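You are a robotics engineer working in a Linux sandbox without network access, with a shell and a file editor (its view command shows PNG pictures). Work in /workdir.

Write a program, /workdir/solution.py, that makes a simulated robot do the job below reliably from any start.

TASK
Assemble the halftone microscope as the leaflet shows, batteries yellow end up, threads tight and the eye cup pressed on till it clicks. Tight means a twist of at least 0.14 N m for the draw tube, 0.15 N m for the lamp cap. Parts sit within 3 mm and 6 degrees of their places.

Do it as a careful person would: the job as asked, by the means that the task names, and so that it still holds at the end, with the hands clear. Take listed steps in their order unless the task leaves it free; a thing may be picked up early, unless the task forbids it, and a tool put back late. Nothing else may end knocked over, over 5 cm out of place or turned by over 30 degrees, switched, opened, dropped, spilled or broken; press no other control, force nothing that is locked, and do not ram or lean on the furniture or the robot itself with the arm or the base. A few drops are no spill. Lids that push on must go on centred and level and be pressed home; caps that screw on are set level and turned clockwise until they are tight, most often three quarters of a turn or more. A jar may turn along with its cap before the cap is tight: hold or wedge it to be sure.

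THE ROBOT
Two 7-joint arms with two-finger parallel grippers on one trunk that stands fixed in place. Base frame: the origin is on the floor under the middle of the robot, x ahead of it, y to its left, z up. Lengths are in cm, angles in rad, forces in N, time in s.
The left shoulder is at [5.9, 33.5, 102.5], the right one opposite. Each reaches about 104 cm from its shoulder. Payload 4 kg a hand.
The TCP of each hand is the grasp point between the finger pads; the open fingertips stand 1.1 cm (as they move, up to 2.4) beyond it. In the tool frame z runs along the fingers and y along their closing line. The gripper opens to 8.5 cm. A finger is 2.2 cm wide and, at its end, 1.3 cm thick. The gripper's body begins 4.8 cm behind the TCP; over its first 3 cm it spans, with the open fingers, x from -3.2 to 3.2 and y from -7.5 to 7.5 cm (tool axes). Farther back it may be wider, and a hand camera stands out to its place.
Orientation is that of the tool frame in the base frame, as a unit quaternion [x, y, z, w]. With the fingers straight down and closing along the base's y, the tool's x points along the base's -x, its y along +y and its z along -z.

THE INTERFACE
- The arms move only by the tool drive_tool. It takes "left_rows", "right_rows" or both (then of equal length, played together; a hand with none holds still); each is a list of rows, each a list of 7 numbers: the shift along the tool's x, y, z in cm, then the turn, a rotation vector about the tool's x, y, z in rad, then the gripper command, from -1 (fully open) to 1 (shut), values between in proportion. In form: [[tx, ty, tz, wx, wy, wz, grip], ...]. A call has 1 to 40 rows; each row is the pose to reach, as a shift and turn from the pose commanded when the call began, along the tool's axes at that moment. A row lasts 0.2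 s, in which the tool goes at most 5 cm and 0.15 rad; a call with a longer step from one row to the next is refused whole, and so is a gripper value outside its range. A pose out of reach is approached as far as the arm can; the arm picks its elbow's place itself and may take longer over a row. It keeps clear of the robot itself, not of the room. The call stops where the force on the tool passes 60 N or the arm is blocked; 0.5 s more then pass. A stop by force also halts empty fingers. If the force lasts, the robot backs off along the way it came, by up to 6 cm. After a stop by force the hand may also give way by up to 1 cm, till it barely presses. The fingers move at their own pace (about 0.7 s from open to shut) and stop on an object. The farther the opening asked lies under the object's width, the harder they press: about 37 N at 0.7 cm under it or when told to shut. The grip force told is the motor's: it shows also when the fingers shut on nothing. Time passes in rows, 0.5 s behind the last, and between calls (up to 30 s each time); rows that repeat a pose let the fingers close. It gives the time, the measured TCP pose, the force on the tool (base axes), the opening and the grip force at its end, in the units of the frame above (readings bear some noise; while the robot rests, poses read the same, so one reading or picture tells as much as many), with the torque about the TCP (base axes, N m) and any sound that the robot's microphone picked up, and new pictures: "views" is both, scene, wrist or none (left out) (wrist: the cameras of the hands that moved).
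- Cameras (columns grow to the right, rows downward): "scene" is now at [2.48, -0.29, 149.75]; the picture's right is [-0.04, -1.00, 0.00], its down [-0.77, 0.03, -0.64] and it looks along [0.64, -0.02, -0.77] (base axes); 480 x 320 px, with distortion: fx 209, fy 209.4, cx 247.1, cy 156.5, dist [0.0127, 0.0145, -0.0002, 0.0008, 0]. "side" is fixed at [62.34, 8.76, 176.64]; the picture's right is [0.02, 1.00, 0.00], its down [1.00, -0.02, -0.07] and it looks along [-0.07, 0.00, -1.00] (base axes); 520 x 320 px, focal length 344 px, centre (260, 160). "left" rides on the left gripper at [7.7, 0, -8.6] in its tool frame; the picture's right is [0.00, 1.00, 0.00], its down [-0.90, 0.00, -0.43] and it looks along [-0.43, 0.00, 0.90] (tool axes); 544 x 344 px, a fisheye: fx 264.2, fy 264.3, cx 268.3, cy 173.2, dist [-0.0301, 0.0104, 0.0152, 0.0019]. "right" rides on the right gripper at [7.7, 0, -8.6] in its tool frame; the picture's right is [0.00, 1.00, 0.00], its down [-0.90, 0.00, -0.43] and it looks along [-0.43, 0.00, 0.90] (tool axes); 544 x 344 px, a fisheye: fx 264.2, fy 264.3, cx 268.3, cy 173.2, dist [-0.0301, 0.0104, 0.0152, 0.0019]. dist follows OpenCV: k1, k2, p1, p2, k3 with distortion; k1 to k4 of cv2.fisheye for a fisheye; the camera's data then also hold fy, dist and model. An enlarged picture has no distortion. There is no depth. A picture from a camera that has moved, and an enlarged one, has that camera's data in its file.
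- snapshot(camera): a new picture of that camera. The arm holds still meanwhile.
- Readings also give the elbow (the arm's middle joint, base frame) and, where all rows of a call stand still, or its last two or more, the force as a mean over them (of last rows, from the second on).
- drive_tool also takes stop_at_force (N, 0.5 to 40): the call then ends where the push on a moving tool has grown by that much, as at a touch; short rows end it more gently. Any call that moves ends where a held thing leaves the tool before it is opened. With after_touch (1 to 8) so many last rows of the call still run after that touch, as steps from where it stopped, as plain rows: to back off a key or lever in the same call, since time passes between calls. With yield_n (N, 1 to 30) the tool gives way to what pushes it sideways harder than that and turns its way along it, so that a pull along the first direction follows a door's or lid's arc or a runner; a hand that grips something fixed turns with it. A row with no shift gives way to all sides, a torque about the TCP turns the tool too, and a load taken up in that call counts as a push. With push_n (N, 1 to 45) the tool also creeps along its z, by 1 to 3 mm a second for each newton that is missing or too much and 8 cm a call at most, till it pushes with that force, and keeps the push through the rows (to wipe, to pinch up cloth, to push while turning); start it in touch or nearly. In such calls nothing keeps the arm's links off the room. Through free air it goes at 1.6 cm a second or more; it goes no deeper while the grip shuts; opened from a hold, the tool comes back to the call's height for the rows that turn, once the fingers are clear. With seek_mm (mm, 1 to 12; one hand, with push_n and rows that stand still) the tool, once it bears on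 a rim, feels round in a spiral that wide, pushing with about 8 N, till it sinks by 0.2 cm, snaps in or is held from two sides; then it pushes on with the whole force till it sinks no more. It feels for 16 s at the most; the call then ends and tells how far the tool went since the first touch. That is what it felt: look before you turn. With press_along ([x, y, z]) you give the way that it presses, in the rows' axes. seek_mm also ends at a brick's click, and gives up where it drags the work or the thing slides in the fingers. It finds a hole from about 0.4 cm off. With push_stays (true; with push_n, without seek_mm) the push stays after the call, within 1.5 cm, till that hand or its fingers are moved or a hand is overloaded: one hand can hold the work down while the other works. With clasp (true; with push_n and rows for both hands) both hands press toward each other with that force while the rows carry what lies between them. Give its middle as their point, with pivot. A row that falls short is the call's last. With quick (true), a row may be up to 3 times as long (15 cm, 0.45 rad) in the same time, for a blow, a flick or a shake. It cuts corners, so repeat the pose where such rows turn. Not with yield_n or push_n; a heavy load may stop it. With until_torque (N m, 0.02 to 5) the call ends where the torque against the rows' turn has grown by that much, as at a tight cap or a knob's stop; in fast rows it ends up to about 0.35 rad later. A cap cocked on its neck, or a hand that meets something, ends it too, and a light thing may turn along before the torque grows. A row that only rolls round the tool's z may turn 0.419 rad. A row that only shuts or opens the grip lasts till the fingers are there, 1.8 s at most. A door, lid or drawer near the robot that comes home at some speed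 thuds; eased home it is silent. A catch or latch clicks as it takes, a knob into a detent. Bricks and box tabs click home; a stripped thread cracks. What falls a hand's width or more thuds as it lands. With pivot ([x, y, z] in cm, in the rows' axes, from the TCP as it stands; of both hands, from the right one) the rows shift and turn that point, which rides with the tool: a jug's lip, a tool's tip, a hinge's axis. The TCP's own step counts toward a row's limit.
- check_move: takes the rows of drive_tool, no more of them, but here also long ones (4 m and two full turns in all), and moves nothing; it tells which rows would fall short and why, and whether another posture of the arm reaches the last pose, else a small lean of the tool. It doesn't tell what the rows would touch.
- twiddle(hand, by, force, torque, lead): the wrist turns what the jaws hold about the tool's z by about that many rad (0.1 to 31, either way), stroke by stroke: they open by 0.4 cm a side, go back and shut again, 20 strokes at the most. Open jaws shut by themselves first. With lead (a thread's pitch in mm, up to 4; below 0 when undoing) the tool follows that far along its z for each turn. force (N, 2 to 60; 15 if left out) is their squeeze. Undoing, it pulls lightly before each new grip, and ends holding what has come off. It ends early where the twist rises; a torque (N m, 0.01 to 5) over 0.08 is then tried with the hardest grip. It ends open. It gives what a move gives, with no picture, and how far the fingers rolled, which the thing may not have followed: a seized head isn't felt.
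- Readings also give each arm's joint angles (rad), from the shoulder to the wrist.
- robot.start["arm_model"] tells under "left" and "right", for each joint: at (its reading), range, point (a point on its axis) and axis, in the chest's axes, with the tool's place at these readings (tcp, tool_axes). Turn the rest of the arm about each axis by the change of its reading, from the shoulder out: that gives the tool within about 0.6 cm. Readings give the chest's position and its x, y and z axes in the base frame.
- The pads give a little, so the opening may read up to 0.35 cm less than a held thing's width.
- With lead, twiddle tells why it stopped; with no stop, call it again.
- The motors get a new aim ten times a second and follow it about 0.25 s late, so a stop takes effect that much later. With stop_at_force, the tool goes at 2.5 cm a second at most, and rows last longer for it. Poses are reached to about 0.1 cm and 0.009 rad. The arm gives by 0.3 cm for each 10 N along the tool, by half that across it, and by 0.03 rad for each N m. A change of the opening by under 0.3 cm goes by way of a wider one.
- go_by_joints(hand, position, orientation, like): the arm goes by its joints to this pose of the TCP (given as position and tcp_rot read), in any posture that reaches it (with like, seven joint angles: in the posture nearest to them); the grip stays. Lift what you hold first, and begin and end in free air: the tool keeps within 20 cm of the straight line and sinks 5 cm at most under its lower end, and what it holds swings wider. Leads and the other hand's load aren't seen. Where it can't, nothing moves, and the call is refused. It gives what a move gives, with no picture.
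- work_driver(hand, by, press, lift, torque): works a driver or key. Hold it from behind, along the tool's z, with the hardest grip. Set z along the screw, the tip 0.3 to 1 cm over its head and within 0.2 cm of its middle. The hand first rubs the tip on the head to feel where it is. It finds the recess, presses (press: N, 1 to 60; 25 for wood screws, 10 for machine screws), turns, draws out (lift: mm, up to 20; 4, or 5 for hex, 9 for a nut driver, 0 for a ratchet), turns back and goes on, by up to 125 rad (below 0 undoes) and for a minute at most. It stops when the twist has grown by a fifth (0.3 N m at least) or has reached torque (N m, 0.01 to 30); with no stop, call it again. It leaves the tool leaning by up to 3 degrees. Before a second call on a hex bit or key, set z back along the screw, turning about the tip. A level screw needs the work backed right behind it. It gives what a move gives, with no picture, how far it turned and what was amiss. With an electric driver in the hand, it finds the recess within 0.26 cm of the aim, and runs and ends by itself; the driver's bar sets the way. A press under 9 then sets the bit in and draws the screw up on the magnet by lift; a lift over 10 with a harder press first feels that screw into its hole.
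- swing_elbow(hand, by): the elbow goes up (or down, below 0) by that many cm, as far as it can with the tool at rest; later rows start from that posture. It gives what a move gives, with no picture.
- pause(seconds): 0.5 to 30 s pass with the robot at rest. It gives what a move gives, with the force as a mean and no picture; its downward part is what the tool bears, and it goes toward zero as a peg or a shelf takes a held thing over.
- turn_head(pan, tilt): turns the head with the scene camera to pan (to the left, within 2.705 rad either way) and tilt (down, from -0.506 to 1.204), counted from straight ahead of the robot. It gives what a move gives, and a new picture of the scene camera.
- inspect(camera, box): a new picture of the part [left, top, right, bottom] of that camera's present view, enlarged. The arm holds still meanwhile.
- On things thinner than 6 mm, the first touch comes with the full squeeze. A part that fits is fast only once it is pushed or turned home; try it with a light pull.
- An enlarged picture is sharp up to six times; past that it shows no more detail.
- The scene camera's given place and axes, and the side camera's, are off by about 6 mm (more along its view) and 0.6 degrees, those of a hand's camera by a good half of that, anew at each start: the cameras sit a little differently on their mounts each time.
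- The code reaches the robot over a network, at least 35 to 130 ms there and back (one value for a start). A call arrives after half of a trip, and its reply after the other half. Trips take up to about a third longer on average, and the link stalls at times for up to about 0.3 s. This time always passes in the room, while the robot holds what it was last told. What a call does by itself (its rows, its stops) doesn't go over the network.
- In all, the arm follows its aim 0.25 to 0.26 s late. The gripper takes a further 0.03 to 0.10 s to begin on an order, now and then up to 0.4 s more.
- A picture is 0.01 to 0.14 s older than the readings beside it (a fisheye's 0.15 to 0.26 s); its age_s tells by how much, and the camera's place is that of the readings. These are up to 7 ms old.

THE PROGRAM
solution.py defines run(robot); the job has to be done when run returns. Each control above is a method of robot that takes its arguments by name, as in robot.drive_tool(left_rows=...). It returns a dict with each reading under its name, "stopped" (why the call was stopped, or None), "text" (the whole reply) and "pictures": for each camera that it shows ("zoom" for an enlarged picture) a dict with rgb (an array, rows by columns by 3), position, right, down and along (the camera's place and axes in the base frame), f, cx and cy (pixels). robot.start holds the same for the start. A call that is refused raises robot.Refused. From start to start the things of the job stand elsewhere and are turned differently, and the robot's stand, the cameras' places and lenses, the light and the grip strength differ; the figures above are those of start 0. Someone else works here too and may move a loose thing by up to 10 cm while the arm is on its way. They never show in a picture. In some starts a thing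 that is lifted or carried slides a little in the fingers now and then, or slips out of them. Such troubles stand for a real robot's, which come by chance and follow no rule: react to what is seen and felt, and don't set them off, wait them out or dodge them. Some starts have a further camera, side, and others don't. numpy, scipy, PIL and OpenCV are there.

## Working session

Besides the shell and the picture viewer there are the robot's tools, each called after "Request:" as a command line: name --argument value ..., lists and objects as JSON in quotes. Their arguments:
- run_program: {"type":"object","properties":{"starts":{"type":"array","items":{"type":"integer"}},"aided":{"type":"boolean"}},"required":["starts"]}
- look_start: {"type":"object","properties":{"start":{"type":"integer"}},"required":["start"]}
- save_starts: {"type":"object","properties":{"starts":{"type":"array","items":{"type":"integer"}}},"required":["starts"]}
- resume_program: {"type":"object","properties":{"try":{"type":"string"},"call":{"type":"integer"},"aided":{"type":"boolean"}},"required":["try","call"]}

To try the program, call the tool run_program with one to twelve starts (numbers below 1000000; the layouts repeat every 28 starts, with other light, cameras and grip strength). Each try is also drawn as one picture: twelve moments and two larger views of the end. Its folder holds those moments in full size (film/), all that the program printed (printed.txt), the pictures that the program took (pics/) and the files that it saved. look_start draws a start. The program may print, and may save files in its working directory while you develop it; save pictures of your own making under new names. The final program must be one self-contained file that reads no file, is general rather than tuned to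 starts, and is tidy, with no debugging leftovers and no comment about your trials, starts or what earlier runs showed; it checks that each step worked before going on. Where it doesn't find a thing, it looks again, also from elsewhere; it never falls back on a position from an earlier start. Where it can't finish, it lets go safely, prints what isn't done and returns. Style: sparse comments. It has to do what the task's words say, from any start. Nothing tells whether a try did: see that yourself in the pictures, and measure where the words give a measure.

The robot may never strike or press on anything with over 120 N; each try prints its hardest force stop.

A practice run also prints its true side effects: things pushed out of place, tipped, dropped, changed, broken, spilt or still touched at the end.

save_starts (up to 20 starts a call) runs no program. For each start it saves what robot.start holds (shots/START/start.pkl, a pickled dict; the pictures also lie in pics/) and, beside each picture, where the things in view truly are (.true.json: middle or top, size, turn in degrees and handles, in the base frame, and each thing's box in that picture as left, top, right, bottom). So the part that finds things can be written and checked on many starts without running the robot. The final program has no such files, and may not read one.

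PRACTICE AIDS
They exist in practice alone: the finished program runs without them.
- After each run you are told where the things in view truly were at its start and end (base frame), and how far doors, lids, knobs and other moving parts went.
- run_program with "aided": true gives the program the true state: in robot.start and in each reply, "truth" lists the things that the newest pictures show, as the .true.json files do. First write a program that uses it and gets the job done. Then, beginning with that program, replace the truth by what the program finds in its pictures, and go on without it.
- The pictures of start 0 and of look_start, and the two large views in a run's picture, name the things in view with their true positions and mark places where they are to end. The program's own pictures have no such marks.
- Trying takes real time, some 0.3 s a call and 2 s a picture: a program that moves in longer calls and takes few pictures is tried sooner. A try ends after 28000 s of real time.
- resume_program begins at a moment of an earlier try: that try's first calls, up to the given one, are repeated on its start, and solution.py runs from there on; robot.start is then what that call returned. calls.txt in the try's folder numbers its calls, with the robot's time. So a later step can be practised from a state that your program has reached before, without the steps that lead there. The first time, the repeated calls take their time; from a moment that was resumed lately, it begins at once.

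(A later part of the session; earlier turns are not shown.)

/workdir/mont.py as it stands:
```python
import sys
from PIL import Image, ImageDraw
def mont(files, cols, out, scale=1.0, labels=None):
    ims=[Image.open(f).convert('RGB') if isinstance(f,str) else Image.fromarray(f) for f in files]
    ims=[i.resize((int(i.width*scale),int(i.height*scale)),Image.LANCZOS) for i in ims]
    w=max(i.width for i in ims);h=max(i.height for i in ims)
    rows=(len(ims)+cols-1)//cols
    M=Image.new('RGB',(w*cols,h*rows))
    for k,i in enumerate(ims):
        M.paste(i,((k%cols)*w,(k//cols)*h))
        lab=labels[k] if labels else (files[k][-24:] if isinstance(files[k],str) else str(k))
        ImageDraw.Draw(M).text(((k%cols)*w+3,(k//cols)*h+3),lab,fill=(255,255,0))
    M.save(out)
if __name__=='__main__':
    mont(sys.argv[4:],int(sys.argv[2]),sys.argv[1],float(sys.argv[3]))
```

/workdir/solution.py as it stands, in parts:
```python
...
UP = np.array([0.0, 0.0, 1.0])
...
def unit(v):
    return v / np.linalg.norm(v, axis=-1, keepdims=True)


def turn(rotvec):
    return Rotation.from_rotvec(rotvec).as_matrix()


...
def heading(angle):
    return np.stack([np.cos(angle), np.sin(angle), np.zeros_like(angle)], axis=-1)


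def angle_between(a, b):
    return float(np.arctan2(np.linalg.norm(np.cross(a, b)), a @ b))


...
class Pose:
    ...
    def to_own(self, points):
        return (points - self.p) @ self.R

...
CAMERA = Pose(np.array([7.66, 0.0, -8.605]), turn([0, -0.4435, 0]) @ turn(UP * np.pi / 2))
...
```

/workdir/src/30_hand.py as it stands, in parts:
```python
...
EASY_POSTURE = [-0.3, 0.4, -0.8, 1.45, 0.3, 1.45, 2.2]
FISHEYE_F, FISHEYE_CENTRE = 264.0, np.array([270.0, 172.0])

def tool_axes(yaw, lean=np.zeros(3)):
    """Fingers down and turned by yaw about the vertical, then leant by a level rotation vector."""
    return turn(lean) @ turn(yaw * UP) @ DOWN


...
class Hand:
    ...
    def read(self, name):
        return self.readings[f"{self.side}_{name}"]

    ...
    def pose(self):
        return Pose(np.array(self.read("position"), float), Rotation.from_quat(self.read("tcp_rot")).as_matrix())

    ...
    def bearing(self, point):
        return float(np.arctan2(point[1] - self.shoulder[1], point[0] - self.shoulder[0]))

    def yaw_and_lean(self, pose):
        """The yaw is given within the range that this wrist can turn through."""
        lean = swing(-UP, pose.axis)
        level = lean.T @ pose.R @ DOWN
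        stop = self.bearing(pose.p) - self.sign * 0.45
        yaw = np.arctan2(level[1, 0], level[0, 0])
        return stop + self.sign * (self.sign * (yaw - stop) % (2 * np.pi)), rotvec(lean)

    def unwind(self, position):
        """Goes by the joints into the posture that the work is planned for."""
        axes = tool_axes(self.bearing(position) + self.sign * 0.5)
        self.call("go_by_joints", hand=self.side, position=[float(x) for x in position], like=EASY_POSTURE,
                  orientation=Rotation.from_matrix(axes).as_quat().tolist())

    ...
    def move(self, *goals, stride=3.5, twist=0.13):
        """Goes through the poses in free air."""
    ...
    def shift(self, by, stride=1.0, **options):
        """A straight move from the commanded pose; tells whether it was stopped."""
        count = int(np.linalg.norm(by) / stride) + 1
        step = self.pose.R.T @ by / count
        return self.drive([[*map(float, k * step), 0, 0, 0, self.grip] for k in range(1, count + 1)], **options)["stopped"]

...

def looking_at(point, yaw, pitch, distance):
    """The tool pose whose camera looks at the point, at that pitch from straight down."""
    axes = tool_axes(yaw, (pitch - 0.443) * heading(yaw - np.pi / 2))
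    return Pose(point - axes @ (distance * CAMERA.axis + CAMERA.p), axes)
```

Request:
resume_program --try "015_start4" --call 293 --aided true

```text
start 4: the program ran to its end; ended at 632 s after 118 calls; force stops 0; side effects: ms cap is still touched; picture: runs/016_start4/film.png
truly, at the start (base frame, cm): microscope stand middle [60.2, -41.6, 79.8], turned 50.0 degrees; objective lens middle [48.8, -18.4, 74.7], turned -34.0 degrees; spacer ring middle [57.6, -22.9, 74.7], turned -80.0 degrees; scale ring middle [54.6, 6.8, 75.6], turned 89.0 degrees; eyepiece middle [62.7, -18.2, 76.0], turned -37.0 degrees; lamp battery middle [71.5, -6.4, 76.5], turned 51.0 degrees; lamp battery middle [71.0, -24.6, 76.5], turned -57.0 degrees; draw tube middle [76.8, -30.9, 76.4], turned -42.0 degrees; eye cup middle [47.6, 4.1, 75.6], turned 162.0 degrees; lamp cap middle [47.1, -13.3, 75.5], turned 162.0 degrees; microscope parts board middle [59.0, -1.0, 75.5], turned -90.0 degrees
truly, at the end (base frame, cm): microscope stand middle [60.3, -41.6, 79.8], turned 50.0 degrees; eyepiece middle [77.1, -71.6, 75.5], turned -90.0 degrees; lamp battery middle [62.9, -38.4, 83.3], turned 23.0 degrees; lamp battery middle [63.0, -38.4, 78.3], turned -79.0 degrees; draw tube middle [58.5, -43.7, 83.3], turned 140.0 degrees; eye cup middle [53.8, -46.2, 75.9], turned 133.0 degrees; lamp cap middle [63.0, -38.4, 85.8], turned -93.0 degrees; microscope parts board middle [59.2, -1.9, 75.5], turned -89.0 degrees; large printing plate middle [95.7, -62.5, 74.0], turned -89.0 degrees; plate cleaner bottle middle [107.0, -35.0, 85.8], turned -75.0 degrees
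truly, parts that move: plate cleaner flip lid turns from 0 (shut) to 140 (open) degrees: 125 at the start, 125 to 125 on the way, 125 at the end
 88.41] yaw -0.401 [ 0.004 -0.001] F [0.9, 0.2, 0.9] T [0.04, 0.01, 0.0] w 4.27 0.0 
shut t 581.5 [ 62.93 -38.37  88.42] yaw -0.401 [ 0.006 -0.001] F [-0.5, 1.4, 1.3] T [0.07, 0.0, 0.0] w 2.99 30.6 
turn t 584.5 [ 62.95 -38.35  88.41] yaw -2.000 [ 0.004 -0.002] F [-1.8, 2.0, 4.7] T [-0.01, -0.19, 0.01] w 2.99 30.8 
turn t 587.5 [ 62.97 -38.39  88.37] yaw -3.598 [-0.001 -0.004] F [0.6, 0.3, 4.7] T [-0.01, 0.05, 0.01] w 2.99 30.8 
turn t 590.5 [ 62.93 -38.42  88.33] yaw -5.197 [ 0.003 -0.001] F [-1.6, 0.5, 4.5] T [0.03, 0.09, 0.03] w 2.99 31.1 
TRUE [('microscope stand', [60.2, -41.6, 79.8], 50.0, 0), ('lamp cap', [62.9, -38.4, 86.0], 22.0, 0)]
open t 592.0 [ 62.93 -38.42  88.33] yaw -5.201 [ 0.001 -0.002] F [-0.1, 1.0, 0.0] T [-0.01, 0.0, 0.03] w 4.26 0.1 
back t 603.1 [ 62.91 -38.39  88.37] yaw -0.401 [ 0.002 -0.002] F [0.3, 0.1, -0.1] T [0.04, 0.02, 0.0] w 4.26 0.1 
shut t 604.9 [ 62.91 -38.38  88.41] yaw -0.401 [ 0.004 -0.003] F [-0.5, 0.3, -0.4] T [0.03, 0.0, 0.0] w 3.01 31.0 
turn t 607.8 [ 62.97 -38.34  88.37] yaw -2.000 [-0.002 -0.004] F [-1.4, 1.2, 4.9] T [0.0, 0.1, 0.02] w 3.01 31.0 
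turn t 610.8 [ 62.96 -38.37  88.34] yaw -3.600 [-0.005 -0.005] F [1.0, -0.7, 6.6] T [0.01, 0.06, 0.02] w 3.01 30.7 
turn t 613.8 [ 62.92 -38.42  88.32] yaw -5.197 [-0.003 -0.002] F [-0.9, 0.1, 4.1] T [0.03, 0.05, 0.05] w 3.01 31.2 
TRUE [('microscope stand', [60.2, -41.6, 79.8], 50.0, 0), ('lamp cap', [62.9, -38.4, 85.9], 107.0, 0)]
open t 615.3 [ 62.92 -38.43  88.32] yaw -5.197 [-0.003 -0.002] F [-0.8, 0.0, -0.8] T [0.03, -0.01, -0.01] w 4.24 0.0 
back t 623.5 [ 62.89 -38.38  88.3 ] yaw -0.401 [ 0.004 -0.003] F [0.2, 0.2, -0.1] T [0.01, -0.01, 0.03] w 4.27 0.1 
shut t 625.0 [ 62.88 -38.35  88.35] yaw -0.399 [ 0.003 -0.005] F [1.3, 1.3, 1.4] T [0.04, 0.0, 0.05] w 2.99 30.5 
turn t 628.0 [ 62.97 -38.31  88.33] yaw -1.994 [ 0.    -0.004] F [0.8, 2.1, 2.9] T [-0.03, -0.15, -0.02] w 2.99 30.4 
turn t 631.0 [ 63.01 -38.41  88.28] yaw -3.600 [ 0.001 -0.002] F [0.8, 0.0, 5.4] T [-0.08, 0.03, 0.17] w 2.99 31.1 
   ! 632.3 right drive_tool ['stopped in row 3 (right hand): the torque grew by the amount asked; the commanded pose is now the measured one'] 
turn t 632.3 [ 62.99 -38.43  88.28] yaw -3.883 [ 0.001 -0.003] F [0.9, 1.0, 0.3] T [0.0, 0.0, -0.1] w 2.99 31.0 ['stopped in row 3 (right hand): the torque grew by the amount asked; the commanded pose is now the measured one']
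TRUE [('microscope stand', [60.3, -41.6, 79.8], 50.0, 0), ('lamp cap', [63.0, -38.4, 85.8], -93.0, 0)]
```

```bash
cd /workdir && cut -c1-260 runs/016_start4/printed.txt; ls runs/016_start4 runs/016_start4/pics; tail -3 runs/016_start4/calls.txt
```

```text
battery score 0.6555655002593994 [ 70.954 -24.578  76.496] [0.001 0.002 1.   ] [0.759] true [ 71.  -24.6  76.5] 1.2269103527069092
shut t 457.2 [ 71.01 -24.6   80.46] yaw -0.164 [-0.006  0.   ] F [-0.2, -0.8, 0.3] T [0.0, -0.03, 0.0] w 1.37 30.7 
held battery [0.061 0.037 3.964] [-0.001 -0.004 -1.   ] -> [0.007 0.04  3.96 ] [-0.001 -0.015 -1.   ] [0.797]
err [-0.06   0.07   0.006]
down t 472.0 [ 62.91 -38.43  91.45] yaw -0.401 [0. 0.] F [0.0, 0.8, -0.1] T [-0.02, 0.0, 0.0] w 1.37 31.3 
   bottom [-0.05  -0.02  -0.614]
down t 473.8 [ 62.94 -38.35  90.38] yaw -0.401 [-0.004  0.001] F [-0.9, -1.6, 0.8] T [-0.09, 0.03, 0.0] w 1.37 30.7 
   bottom [-0.023  0.044 -1.684]
down t 475.6 [ 62.9  -38.36  89.41] yaw -0.401 [-0.002  0.   ] F [0.3, -1.4, -0.1] T [-0.07, 0.01, 0.03] w 1.37 30.1 
   bottom [-0.062  0.042 -2.654]
down t 477.4 [ 62.86 -38.35  88.44] yaw -0.401 [0. 0.] F [-0.7, 0.4, -0.3] T [-0.01, 0.01, -0.03] w 1.37 31.2 
   bottom [-0.1    0.06  -3.624]
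TRUE [('lamp battery', [71.5, -6.4, 76.5], 51.0, 0), ('lamp battery', [62.9, -38.3, 84.5], -71.0, 1)]
open t 478.5 [ 62.85 -38.35  88.43] yaw -0.401 [0. 0.] F [1.0, 0.8, -0.4] T [-0.02, 0.02, 0.01] w 2.94 0.1 
TRUE [('lamp battery', [71.5, -6.4, 76.5], 51.0, 0), ('lamp battery', [62.9, -38.4, 78.3], -79.0, 0)]
battery score 0.6530886888504028 [71.503 -6.409 76.362] [0.005 0.    1.   ] [0.75] true [71.5 -6.4 76.5] 1.2728912830352783
shut t 493.1 [71.54 -6.39 80.3 ] yaw 0.098 [0.006 0.006] F [0.1, 0.2, 0.2] T [0.02, -0.02, 0.02] w 1.39 30.9 
held battery [ 0.016 -0.04   3.938] [ 0.     0.006 -1.   ] -> [ 0.007 -0.019  3.81 ] [ 0.003  0.016 -1.   ] [0.794]
err [-0.009  0.012  0.042]
down t 504.0 [ 62.88 -38.34  91.42] yaw -0.397 [-0.002  0.002] F [1.0, 0.7, -0.8] T [0.01, -0.07, 0.04] w 1.39 30.3 
   bottom [-0.048  0.046 -0.618]
down t 505.8 [ 62.93 -38.36  90.42] yaw -0.397 [-0.004  0.003] F [0.1, 0.8, -0.1] T [-0.03, -0.05, 0.03] w 1.39 30.8 
   bottom [ 0.     0.018 -1.618]
down t 507.6 [ 62.96 -38.36  89.4 ] yaw -0.397 [-0.004  0.003] F [0.4, -0.4, -0.6] T [0.02, 0.0, -0.01] w 1.39 31.2 
   bottom [ 0.03   0.018 -2.638]
down t 509.4 [ 62.89 -38.34  88.48] yaw -0.397 [-0.004  0.003] F [0.3, -0.1, 0.0] T [-0.01, -0.01, 0.01] w 1.39 31.0 
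   bottom [-0.04   0.038 -3.558]
TRUE [('lamp battery', [62.9, -38.4, 84.7], 23.0, 1), ('lamp battery', [62.9, -38.4, 78.3], -79.0, 0)]
open t 510.5 [ 62.89 -38.34  88.48] yaw -0.397 [-0.004  0.003] F [-0.7, 0.4, 1.0] T [-0.01, 0.03, 0.02] w 2.88 0.0 
TRUE [('lamp battery', [62.9, -38.4, 83.3], 23.0, 0), ('lamp battery', [62.9, -38.4, 78.3], -79.0, 0)]
lamp cap score 0.6515926122665405 [ 47.173 -13.382  75.338] [-0.317  0.03   0.948] [0.637] true [ 47.2 -13.3  75.5] 1.4659433364868164
shut t 525.9 [ 46.45 -13.24  77.58] yaw 0.154 [-0.035 -0.325] F [0.2, -0.2, 0.5] T [-0.02, 0.01, -0.01] w 2.95 31.3 
held lamp cap [ 0.04  -0.055  2.359] [-0.002 -0.005 -1.   ] -> [-0.1    0.016  2.414] [-0.014 -0.02  -1.   ] [0.778]
err [ 0.019  0.002 -0.024]
   ! 541.1 right drive_tool ["stopped in row 7 (right hand): the force on the tool changed by as much as was asked; the commanded pose now lies on the row's line, as far along as the tool got"] 
down t 541.1 [ 62.92 -38.36  88.55] yaw -0.401 [-0.004  0.003] F [-0.2, -0.2, -0.5] T [0.02, -0.01, 0.0] w 2.95 31.6 ["stopped in row 7 (right hand): the force on the tool changed by as much as was asked; the commanded pose now lies on the row's line, as far a
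   bottom [-0.027  0.033 -0.434]
TRUE [('lamp cap', [62.9, -38.4, 86.3], 126.0, 0)]
turn t 544.2 [ 62.96 -38.35  88.52] yaw -1.998 [0.002 0.001] F [-1.9, 0.8, 4.8] T [0.01, 0.08, 0.03] w 2.95 30.7 
turn t 547.2 [ 62.97 -38.39  88.49] yaw -3.601 [ 0.001 -0.004] F [0.5, -0.8, 3.4] T [-0.05, -0.05, 0.0] w 2.95 30.5 
turn t 550.2 [ 62.93 -38.4   88.45] yaw -5.197 [-0.002 -0.004] F [-1.9, 0.8, 4.5] T [0.02, 0.03, 0.03] w 2.95 31.0 
TRUE [('microscope stand', [60.2, -41.6, 79.8], 50.0, 0), ('lamp cap', [62.9, -38.4, 86.2], -149.0, 0)]
open t 551.7 [ 62.93 -38.4   88.46] yaw -5.197 [-0.002 -0.004] F [-0.2, -0.4, -0.3] T [0.0, 0.0, -0.02] w 4.22 0.0 
back t 560.9 [ 62.92 -38.38  88.44] yaw -0.401 [0.    0.002] F [0.2, -0.1, -0.6] T [0.03, -0.01, -0.02] w 4.22 0.1 
shut t 561.9 [ 62.93 -38.37  88.43] yaw -0.399 [0.    0.002] F [0.4, -0.4, 0.4] T [-0.03, -0.04, 0.03] w 2.96 31.0 
turn t 564.9 [ 62.92 -38.38  88.4 ] yaw -2.006 [ 0.001 -0.002] F [-2.1, 0.1, 5.1] T [0.0, 0.08, 0.02] w 2.96 31.0 
turn t 567.9 [ 62.92 -38.39  88.38] yaw -3.601 [0. 0.] F [-1.2, 1.3, 4.5] T [-0.02, 0.12, 0.02] w 2.96 31.4 
turn t 570.8 [ 62.95 -38.39  88.34] yaw -5.201 [0.002 0.004] F [-0.4, -0.2, 5.2] T [-0.01, 0.07, 0.01] w 2.96 31.4 
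TRUE [('microscope stand', [60.2, -41.6, 79.8], 50.0, 0), ('lamp cap', [62.9, -38.4, 86.1], -64.0, 0)]
open t 572.3 [ 62.94 -38.39  88.34] yaw -5.201 [0.002 0.004] F [-0.4, 0.4, -0.5] T [0.02, 0.03, -0.03] w 4.27 0.1 
back t 580.5 [ 62.91 -38.4   88.41] yaw -0.401 [ 0.004 -0.001] F [0.9, 0.2, 0.9] T [0.04, 0.01, 0.0] w 4.27 0.0 
shut t 581.5 [ 62.93 -38.37  88.42] yaw -0.401 [ 0.006 -0.001] F [-0.5, 1.4, 1.3] T [0.07, 0.0, 0.0] w 2.99 30.6 
turn t 584.5 [ 62.95 -38.35  88.41] yaw -2.000 [ 0.004 -0.002] F [-1.8, 2.0, 4.7] T [-0.01, -0.19, 0.01] w 2.99 30.8 
turn t 587.5 [ 62.97 -38.39  88.37] yaw -3.598 [-0.001 -0.004] F [0.6, 0.3, 4.7] T [-0.01, 0.05, 0.01] w 2.99 30.8 
turn t 590.5 [ 62.93 -38.42  88.33] yaw -5.197 [ 0.003 -0.001] F [-1.6, 0.5, 4.5] T [0.03, 0.09, 0.03] w 2.99 31.1 
TRUE [('microscope stand', [60.2, -41.6, 79.8], 50.0, 0), ('lamp cap', [62.9, -38.4, 86.0], 22.0, 0)]
open t 592.0 [ 62.93 -38.42  88.33] yaw -5.201 [ 0.001 -0.002] F [-0.1, 1.0, 0.0] T [-0.01, 0.0, 0.03] w 4.26 0.1 
back t 603.1 [ 62.91 -38.39  88.37] yaw -0.401 [ 0.002 -0.002] F [0.3, 0.1, -0.1] T [0.04, 0.02, 0.0] w 4.26 0.1 
shut t 604.9 [ 62.91 -38.38  88.41] yaw -0.401 [ 0.004 -0.003] F [-0.5, 0.3, -0.4] T [0.03, 0.0, 0.0] w 3.01 31.0 
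turn t 607.8 [ 62.97 -38.34  88.37] yaw -2.000 [-0.002 -0.004] F [-1.4, 1.2, 4.9] T [0.0, 0.1, 0.02] w 3.01 31.0 
turn t 610.8 [ 62.96 -38.37  88.34] yaw -3.600 [-0.005 -0.005] F [1.0, -0.7, 6.6] T [0.01, 0.06, 0.02] w 3.01 30.7 
turn t 613.8 [ 62.92 -38.42  88.32] yaw -5.197 [-0.003 -0.002] F [-0.9, 0.1, 4.1] T [0.03, 0.05, 0.05] w 3.01 31.2 
TRUE [('microscope stand', [60.2, -41.6, 79.8], 50.0, 0), ('lamp cap', [62.9, -38.4, 85.9], 107.0, 0)]
open t 615.3 [ 62.92 -38.43  88.32] yaw -5.197 [-0.003 -0.002] F [-0.8, 0.0, -0.8] T [0.03, -0.01, -0.01] w 4.24 0.0 
back t 623.5 [ 62.89 -38.38  88.3 ] yaw -0.401 [ 0.004 -0.003] F [0.2, 0.2, -0.1] T [0.01, -0.01, 0.03] w 4.27 0.1 
shut t 625.0 [ 62.88 -38.35  88.35] yaw -0.399 [ 0.003 -0.005] F [1.3, 1.3, 1.4] T [0.04, 0.0, 0.05] w 2.99 30.5 
turn t 628.0 [ 62.97 -38.31  88.33] yaw -1.994 [ 0.    -0.004] F [0.8, 2.1, 2.9] T [-0.03, -0.15, -0.02] w 2.99 30.4 
turn t 631.0 [ 63.01 -38.41  88.28] yaw -3.600 [ 0.001 -0.002] F [0.8, 0.0, 5.4] T [-0.08, 0.03, 0.17] w 2.99 31.1 
   ! 632.3 right drive_tool ['stopped in row 3 (right hand): the torque grew by the amount asked; the commanded pose is now the measured one'] 
turn t 632.3 [ 62.99 -38.43  88.28] yaw -3.883 [ 0.001 -0.003] F [0.9, 1.0, 0.3] T [0.0, 0.0, -0.1] w 2.99 31.0 ['stopped in row 3 (right hand): the torque grew by the amount asked; the commanded pose is now the measured one']
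TRUE [('microscope stand', [60.3, -41.6, 79.8], 50.0, 0), ('lamp cap', [63.0, -38.4, 85.8], -93.0, 0)]
runs/016_start4:
calls.txt
film
film.png
fit_01_battery.jpg
fit_02_battery.jpg
fit_03_held_battery.jpg
fit_04_battery.jpg
fit_05_battery.jpg
fit_06_held_battery.jpg
fit_07_lamp_cap.jpg
fit_08_lamp_cap.jpg
fit_09_held_lamp_cap.jpg
pics
printed.txt
solution.py

runs/016_start4/pics:
343_zoom.json
343_zoom.png
346_zoom.json
346_zoom.png
354_zoom.json
354_zoom.png
367_right.json
367_right.png
370_right.json
370_right.png
371_zoom.json
371_zoom.png
374_zoom.json
374_zoom.png
377_zoom.json
377_zoom.png
386_zoom.json
386_zoom.png
393_right.json
393_right.png
396_right.json
396_right.png
397_zoom.json
397_zoom.png
400_zoom.json
400_zoom.png
403_zoom.json
403_zoom.png
412_zoom.json
412_zoom.png
420_right.json
420_right.png
424_right.json
424_right.png
434_right.json
434_right.png
443_right.json
443_right.png
454_right.json
454_right.png
463_right.json
463_right.png
409 631.0 s drive_tool
410 632.3 s drive_tool
411 632.4 s snapshot
```

View /workdir/runs/016_start4/film.png

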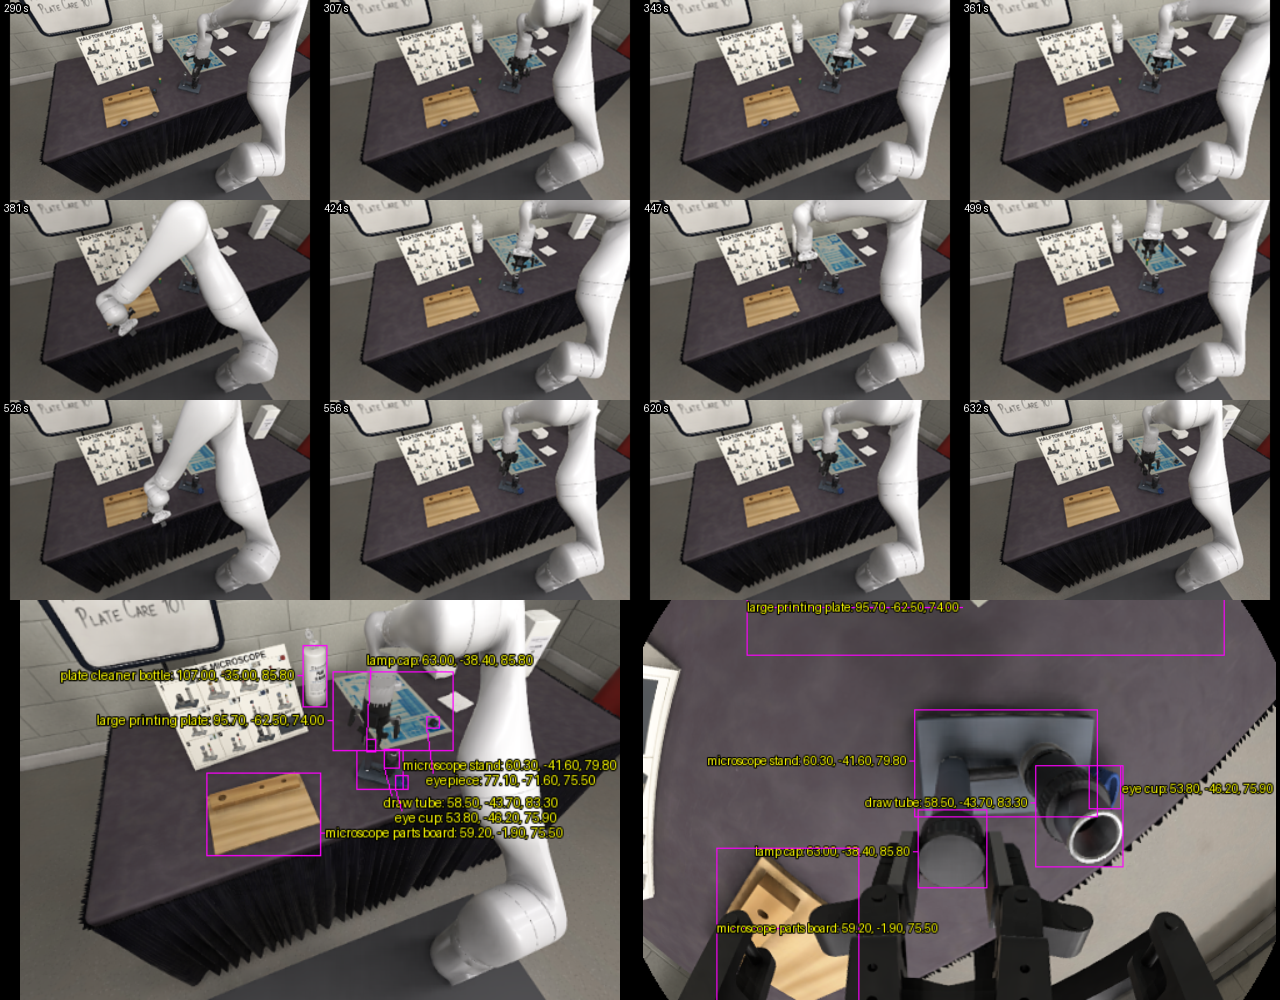

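```bash
cd /workdir && python3 mont.py v/a.png 3 1 runs/015_start4/pics/339_zoom.png runs/016_start4/pics/343_zoom.png runs/016_start4/pics/354_zoom.png runs/016_start4/pics/371_zoom.png runs/016_start4/pics/397_zoom.png runs/016_start4/pics/412_zoom.png; sed -n 288,310p runs/016_start4/calls.txt
```

```text
288 435.4 s drive_tool
289 436.6 s drive_tool
290 437.8 s drive_tool
291 439.0 s drive_tool
292 440.2 s drive_tool
293 441.4 s drive_tool
294 442.6 s drive_tool
295 445.4 s drive_tool
296 446.9 s drive_tool
297 447.0 s inspect
298 449.4 s drive_tool
299 450.2 s drive_tool
300 450.3 s inspect
301 454.6 s drive_tool
302 456.2 s drive_tool
303 457.2 s drive_tool
304 458.6 s drive_tool
305 460.1 s drive_tool
306 461.9 s drive_tool
307 462.7 s drive_tool
308 462.8 s inspect
309 464.3 s drive_tool
310 465.3 s drive_tool
```

View /workdir/v/a.png

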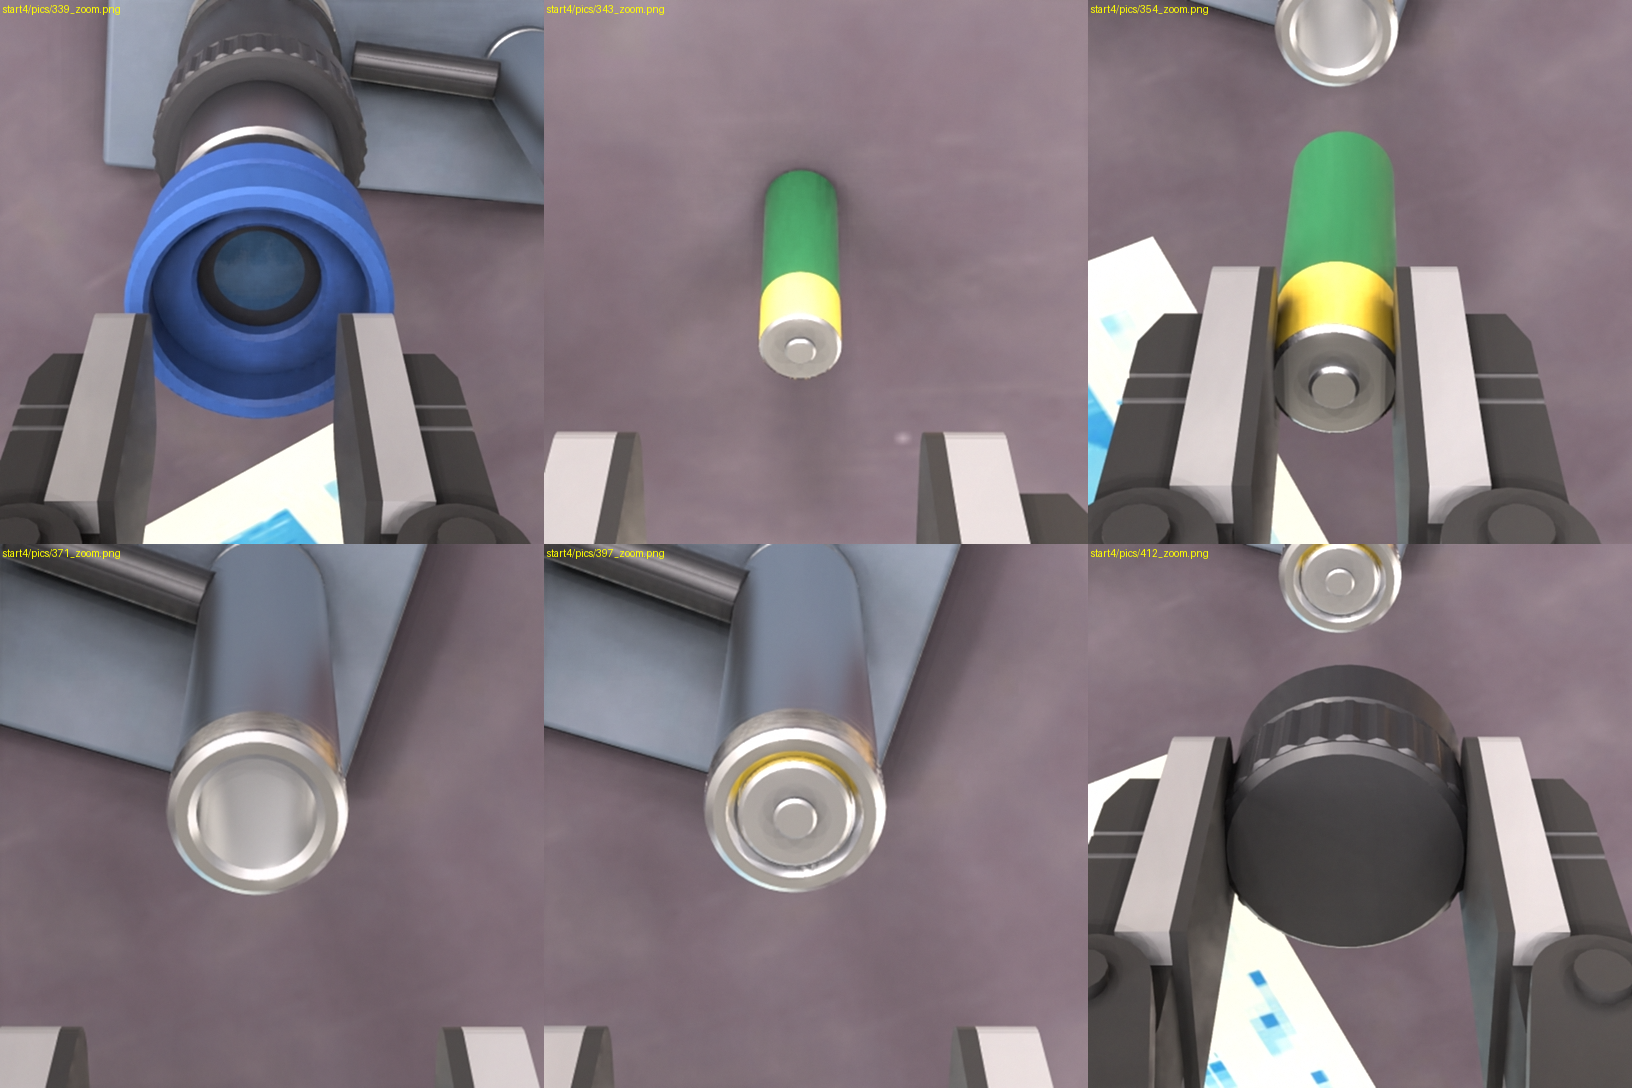

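```bash
cd /workdir && ls runs/016_start4/film; python3 - <<'E'
import cv2,glob
fs=sorted(glob.glob('runs/016_start4/film/*'))
print([cv2.imread(f).shape for f in fs])
E
python3 mont.py v/a.png 2 1.5 $(ls runs/016_start4/film/* | sed -n 6,8p) runs/016_start4/pics/367_right.png
```

```text
00_290s.png
01_307s.png
02_343s.png
03_361s.png
04_381s.png
05_424s.png
06_447s.png
07_499s.png
08_526s.png
09_556s.png
10_620s.png
11_632s.png
[(400, 640, 3), (400, 640, 3), (400, 640, 3), (400, 640, 3), (400, 640, 3), (400, 640, 3), (400, 640, 3), (400, 640, 3), (400, 640, 3), (400, 640, 3), (400, 640, 3), (400, 640, 3)]
```

View /workdir/v/a.png

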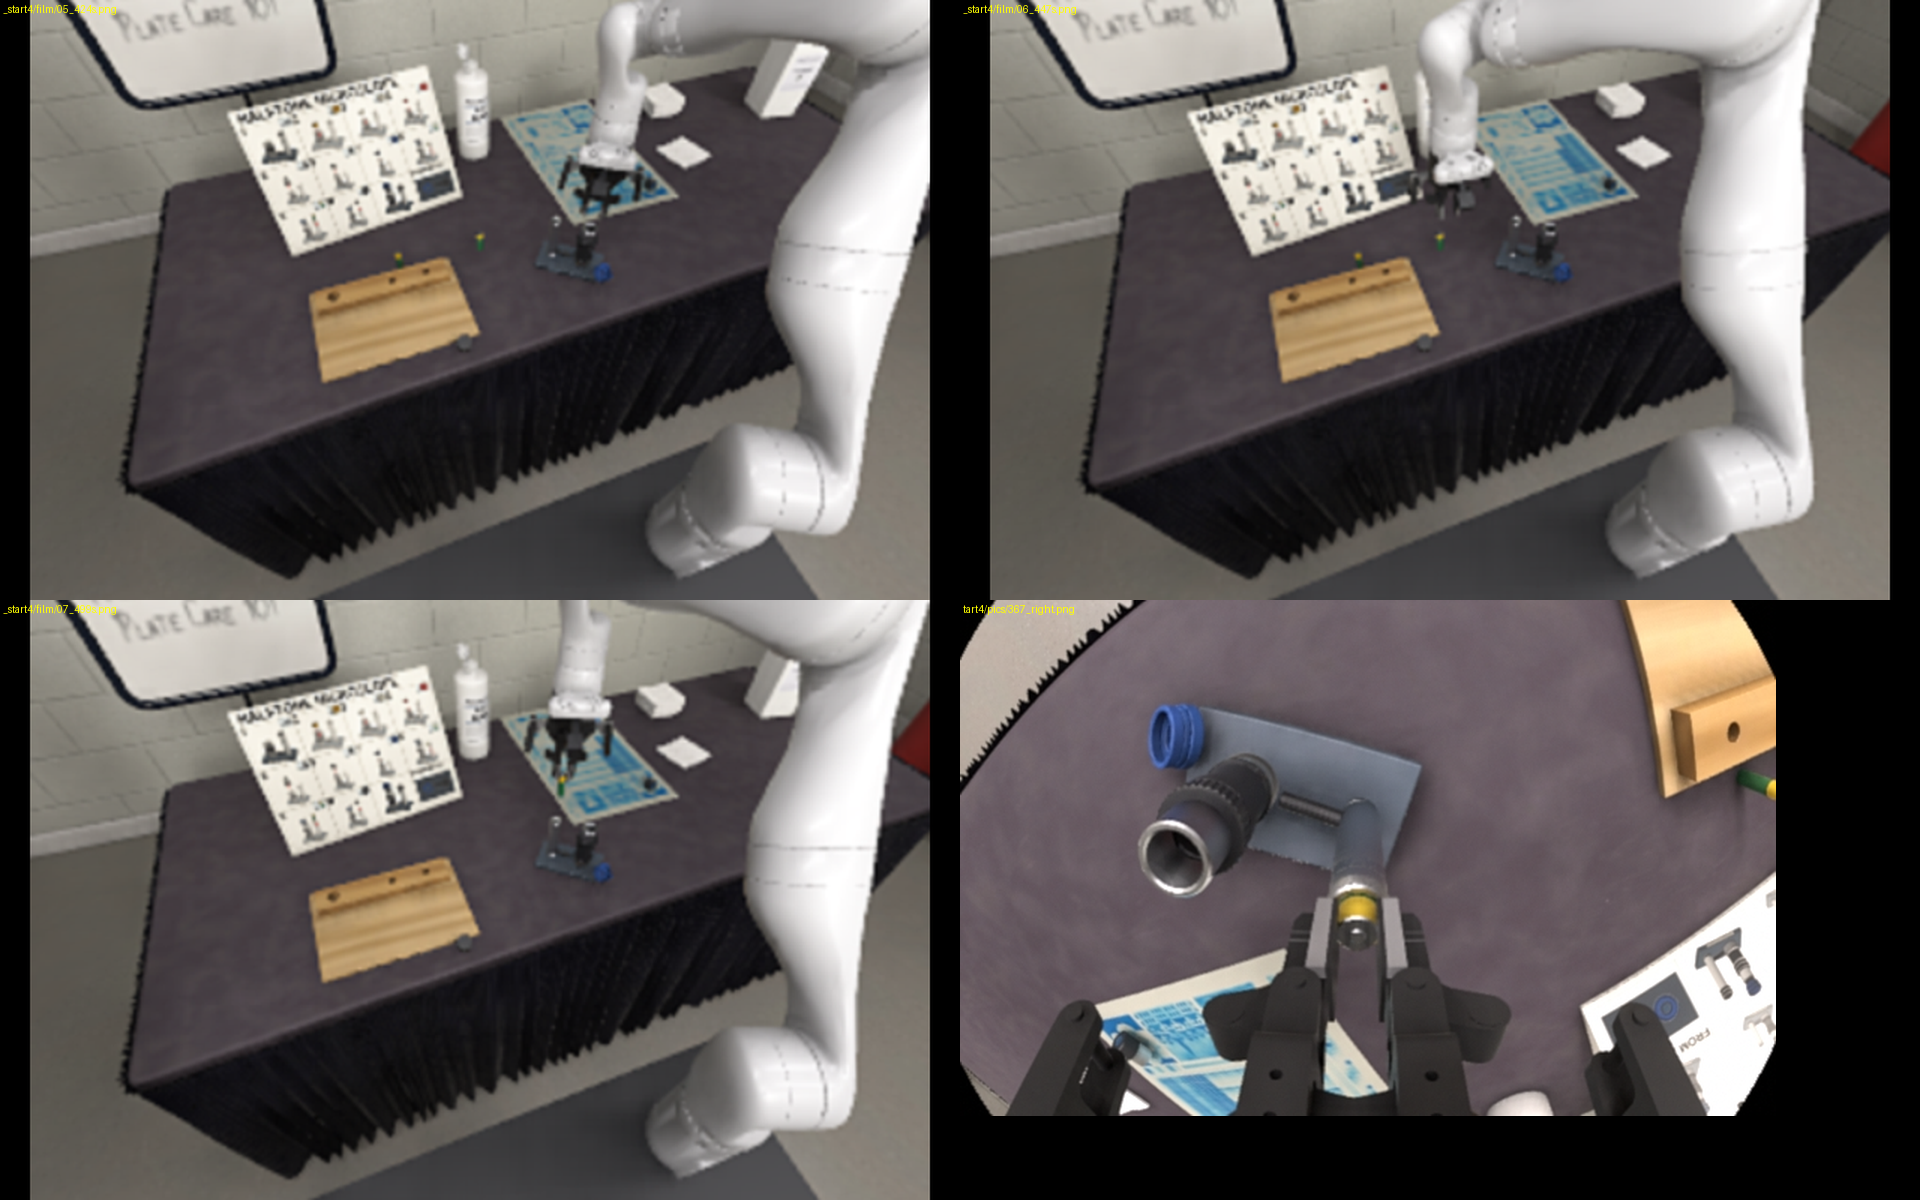

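```bash
cd /workdir && python3 - <<'E'
import re
s=open('src/30_hand.py').read()
a=s.index('def looking_at')
s=s[:a]+'''def looking_at(point, yaw, pitch, distance):
    """The tool pose whose camera sees the point clear of the fingers, at that pitch from straight down."""
    axes = tool_axes(yaw, (pitch - CLEAR_SIGHT) * heading(yaw - np.pi / 2))
    sight = np.array([-np.sin(CLEAR_SIGHT), 0, np.cos(CLEAR_SIGHT)])
    return Pose(point - axes @ (distance * sight + CAMERA.p), axes)


'''
s=s.replace("FISHEYE_F, FISHEYE_CENTRE","CLEAR_SIGHT = 0.2\nARM, FOREARM, WRIST = 42.08, 31.43, 30.95\nFISHEYE_F, FISHEYE_CENTRE",1)
s=s.replace('''    def unwind(self''','''    def reaches(self, pose, spare=1.5):
        """A quick guess at whether the arm, with its elbow up, can take this pose."""
        line = pose.p - WRIST * pose.axis - self.shoulder
        span = np.linalg.norm(line)
        if not 28 < span < ARM + FOREARM - spare:
            return False
        bend = np.arccos((span ** 2 + FOREARM ** 2 - ARM ** 2) / (2 * span * FOREARM))
        forearm = turn(bend * unit(np.cross(UP, line))) @ line
        twist = self.sign * (self.yaw_and_lean(pose)[0] - self.bearing(pose.p))
        return angle_between(forearm, pose.axis) < 1.95 and 0.25 < twist < 5.7

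    def unwind(self''')
open('src/30_hand.py','w').write(s)
E
cat > dev/c1.py <<'E'
def run(robot):
    t0=time.time()
    rd=dict(robot.start); H={s:Hand(robot,s,rd) for s in ('left','right')}
    T={}; D=[]
    def note(r):
        for t in r.get('truth',[]): T[(t['name'],tuple(t['centre']))]=t
    note(robot.start)
    _insp=robot.inspect
    last={}
    def pic(h,tag,P,span):
        h.shift(np.zeros(3))
        local=(h.pose*CAMERA).to_own(P); off=np.arctan2(np.hypot(*local[:2]),local[2]); m=FISHEYE_CENTRE+FISHEYE_F*off*unit(local[:2]+1e-9)
        half=np.maximum(45,FISHEYE_F*np.arctan(np.array(span)/np.linalg.norm(local)))
        box=np.clip(np.r_[m-half,m+half],0,[544,344,544,344])
        r=robot.inspect(camera=h.side,box=[int(b) for b in box]); note(r)
        D.append(dict(tag=tag,side=h.side,p=h.pose.p,R=h.pose.R,P=P,pic=r['pictures']['zoom']))
    park={s:Pose(np.array([38,52.*h.sign,104]),tool_axes(h.bearing([38,52*h.sign])+0.5*h.sign)) for s,h in H.items()}
    for s in sorted(H,key=lambda s:-abs(H[s].pose.p[1])): H[s].unwind(park[s].p)
    print('unwound',rd['left_joint angles'],rd['right_joint angles'],time.time()-t0)
    for s,ys in (('right',(-46,-25,-4)),('left',(48,29,10))):
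        h=H[s]
        for x,y,pitch in [(55,y,0.25) for y in ys]+[(77,y,0.5) for y in ys[::-1]]:
            P=np.array([x,y,75.]); g=looking_at(P,h.bearing(P)+0.35*h.sign,pitch,38)
            print(s,P,g.p,h.reaches(g))
            h.move(g); pic(h,'survey',P,(20,15))
        h.move(park[s])
    print('survey',time.time()-t0,rd['time_s'])
    names=['objective lens','spacer ring','scale ring','draw tube','eyepiece','eye cup','lamp battery','lamp cap','microscope stand']
    for s in ('right','left'):
        h=H[s]
        for t in sorted(list(T.values()),key=lambda t:t['centre'][1]*h.sign):
            c=np.array(t['centre'])
            if t['name'] not in names or (s=='left')!=(c[1]>0): continue
            if t['name']=='microscope stand':
                P=c+[0,0,2.7]; views=((0.35,0.8,24),(0.35,0.25,16),(1.8,0.5,22),(3.1,0.4,24),(1.0,0.3,30),(4.6,0.5,20)); span=6.5
            else:
                P=c; views=((0.35,0.55,26),(1.5,0.55,26)); span=5
            for yaw,pitch,dist in views:
                for k in range(8):
                    g=looking_at(P,h.bearing(P)+h.sign*(yaw-(yaw-0.35)*k/8),pitch+0.03*k,dist)
                    if h.reaches(g): break
                else: print('no view',t['name'],c); continue
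                if g.p[2]<89.5: g=looking_at(P,h.bearing(P)+h.sign*(yaw-(yaw-0.35)*k/8),pitch+0.03*k,dist+(89.5-g.p[2])*1.3)
                try: h.move(g)
                except Trouble as e: print(e,t['name'],g.p,h.pose.p); continue
                pic(h,t['name'],P,(span,span))
        h.move(park[s])
    print('all',time.time()-t0,rd['time_s'])
    pickle.dump(dict(D=D,T=list(T.values())),open('data.pkl','wb'))
E
cat src/*.py dev/dbg.py dev/c1.py > solution.py
```

```text
(no output)
```

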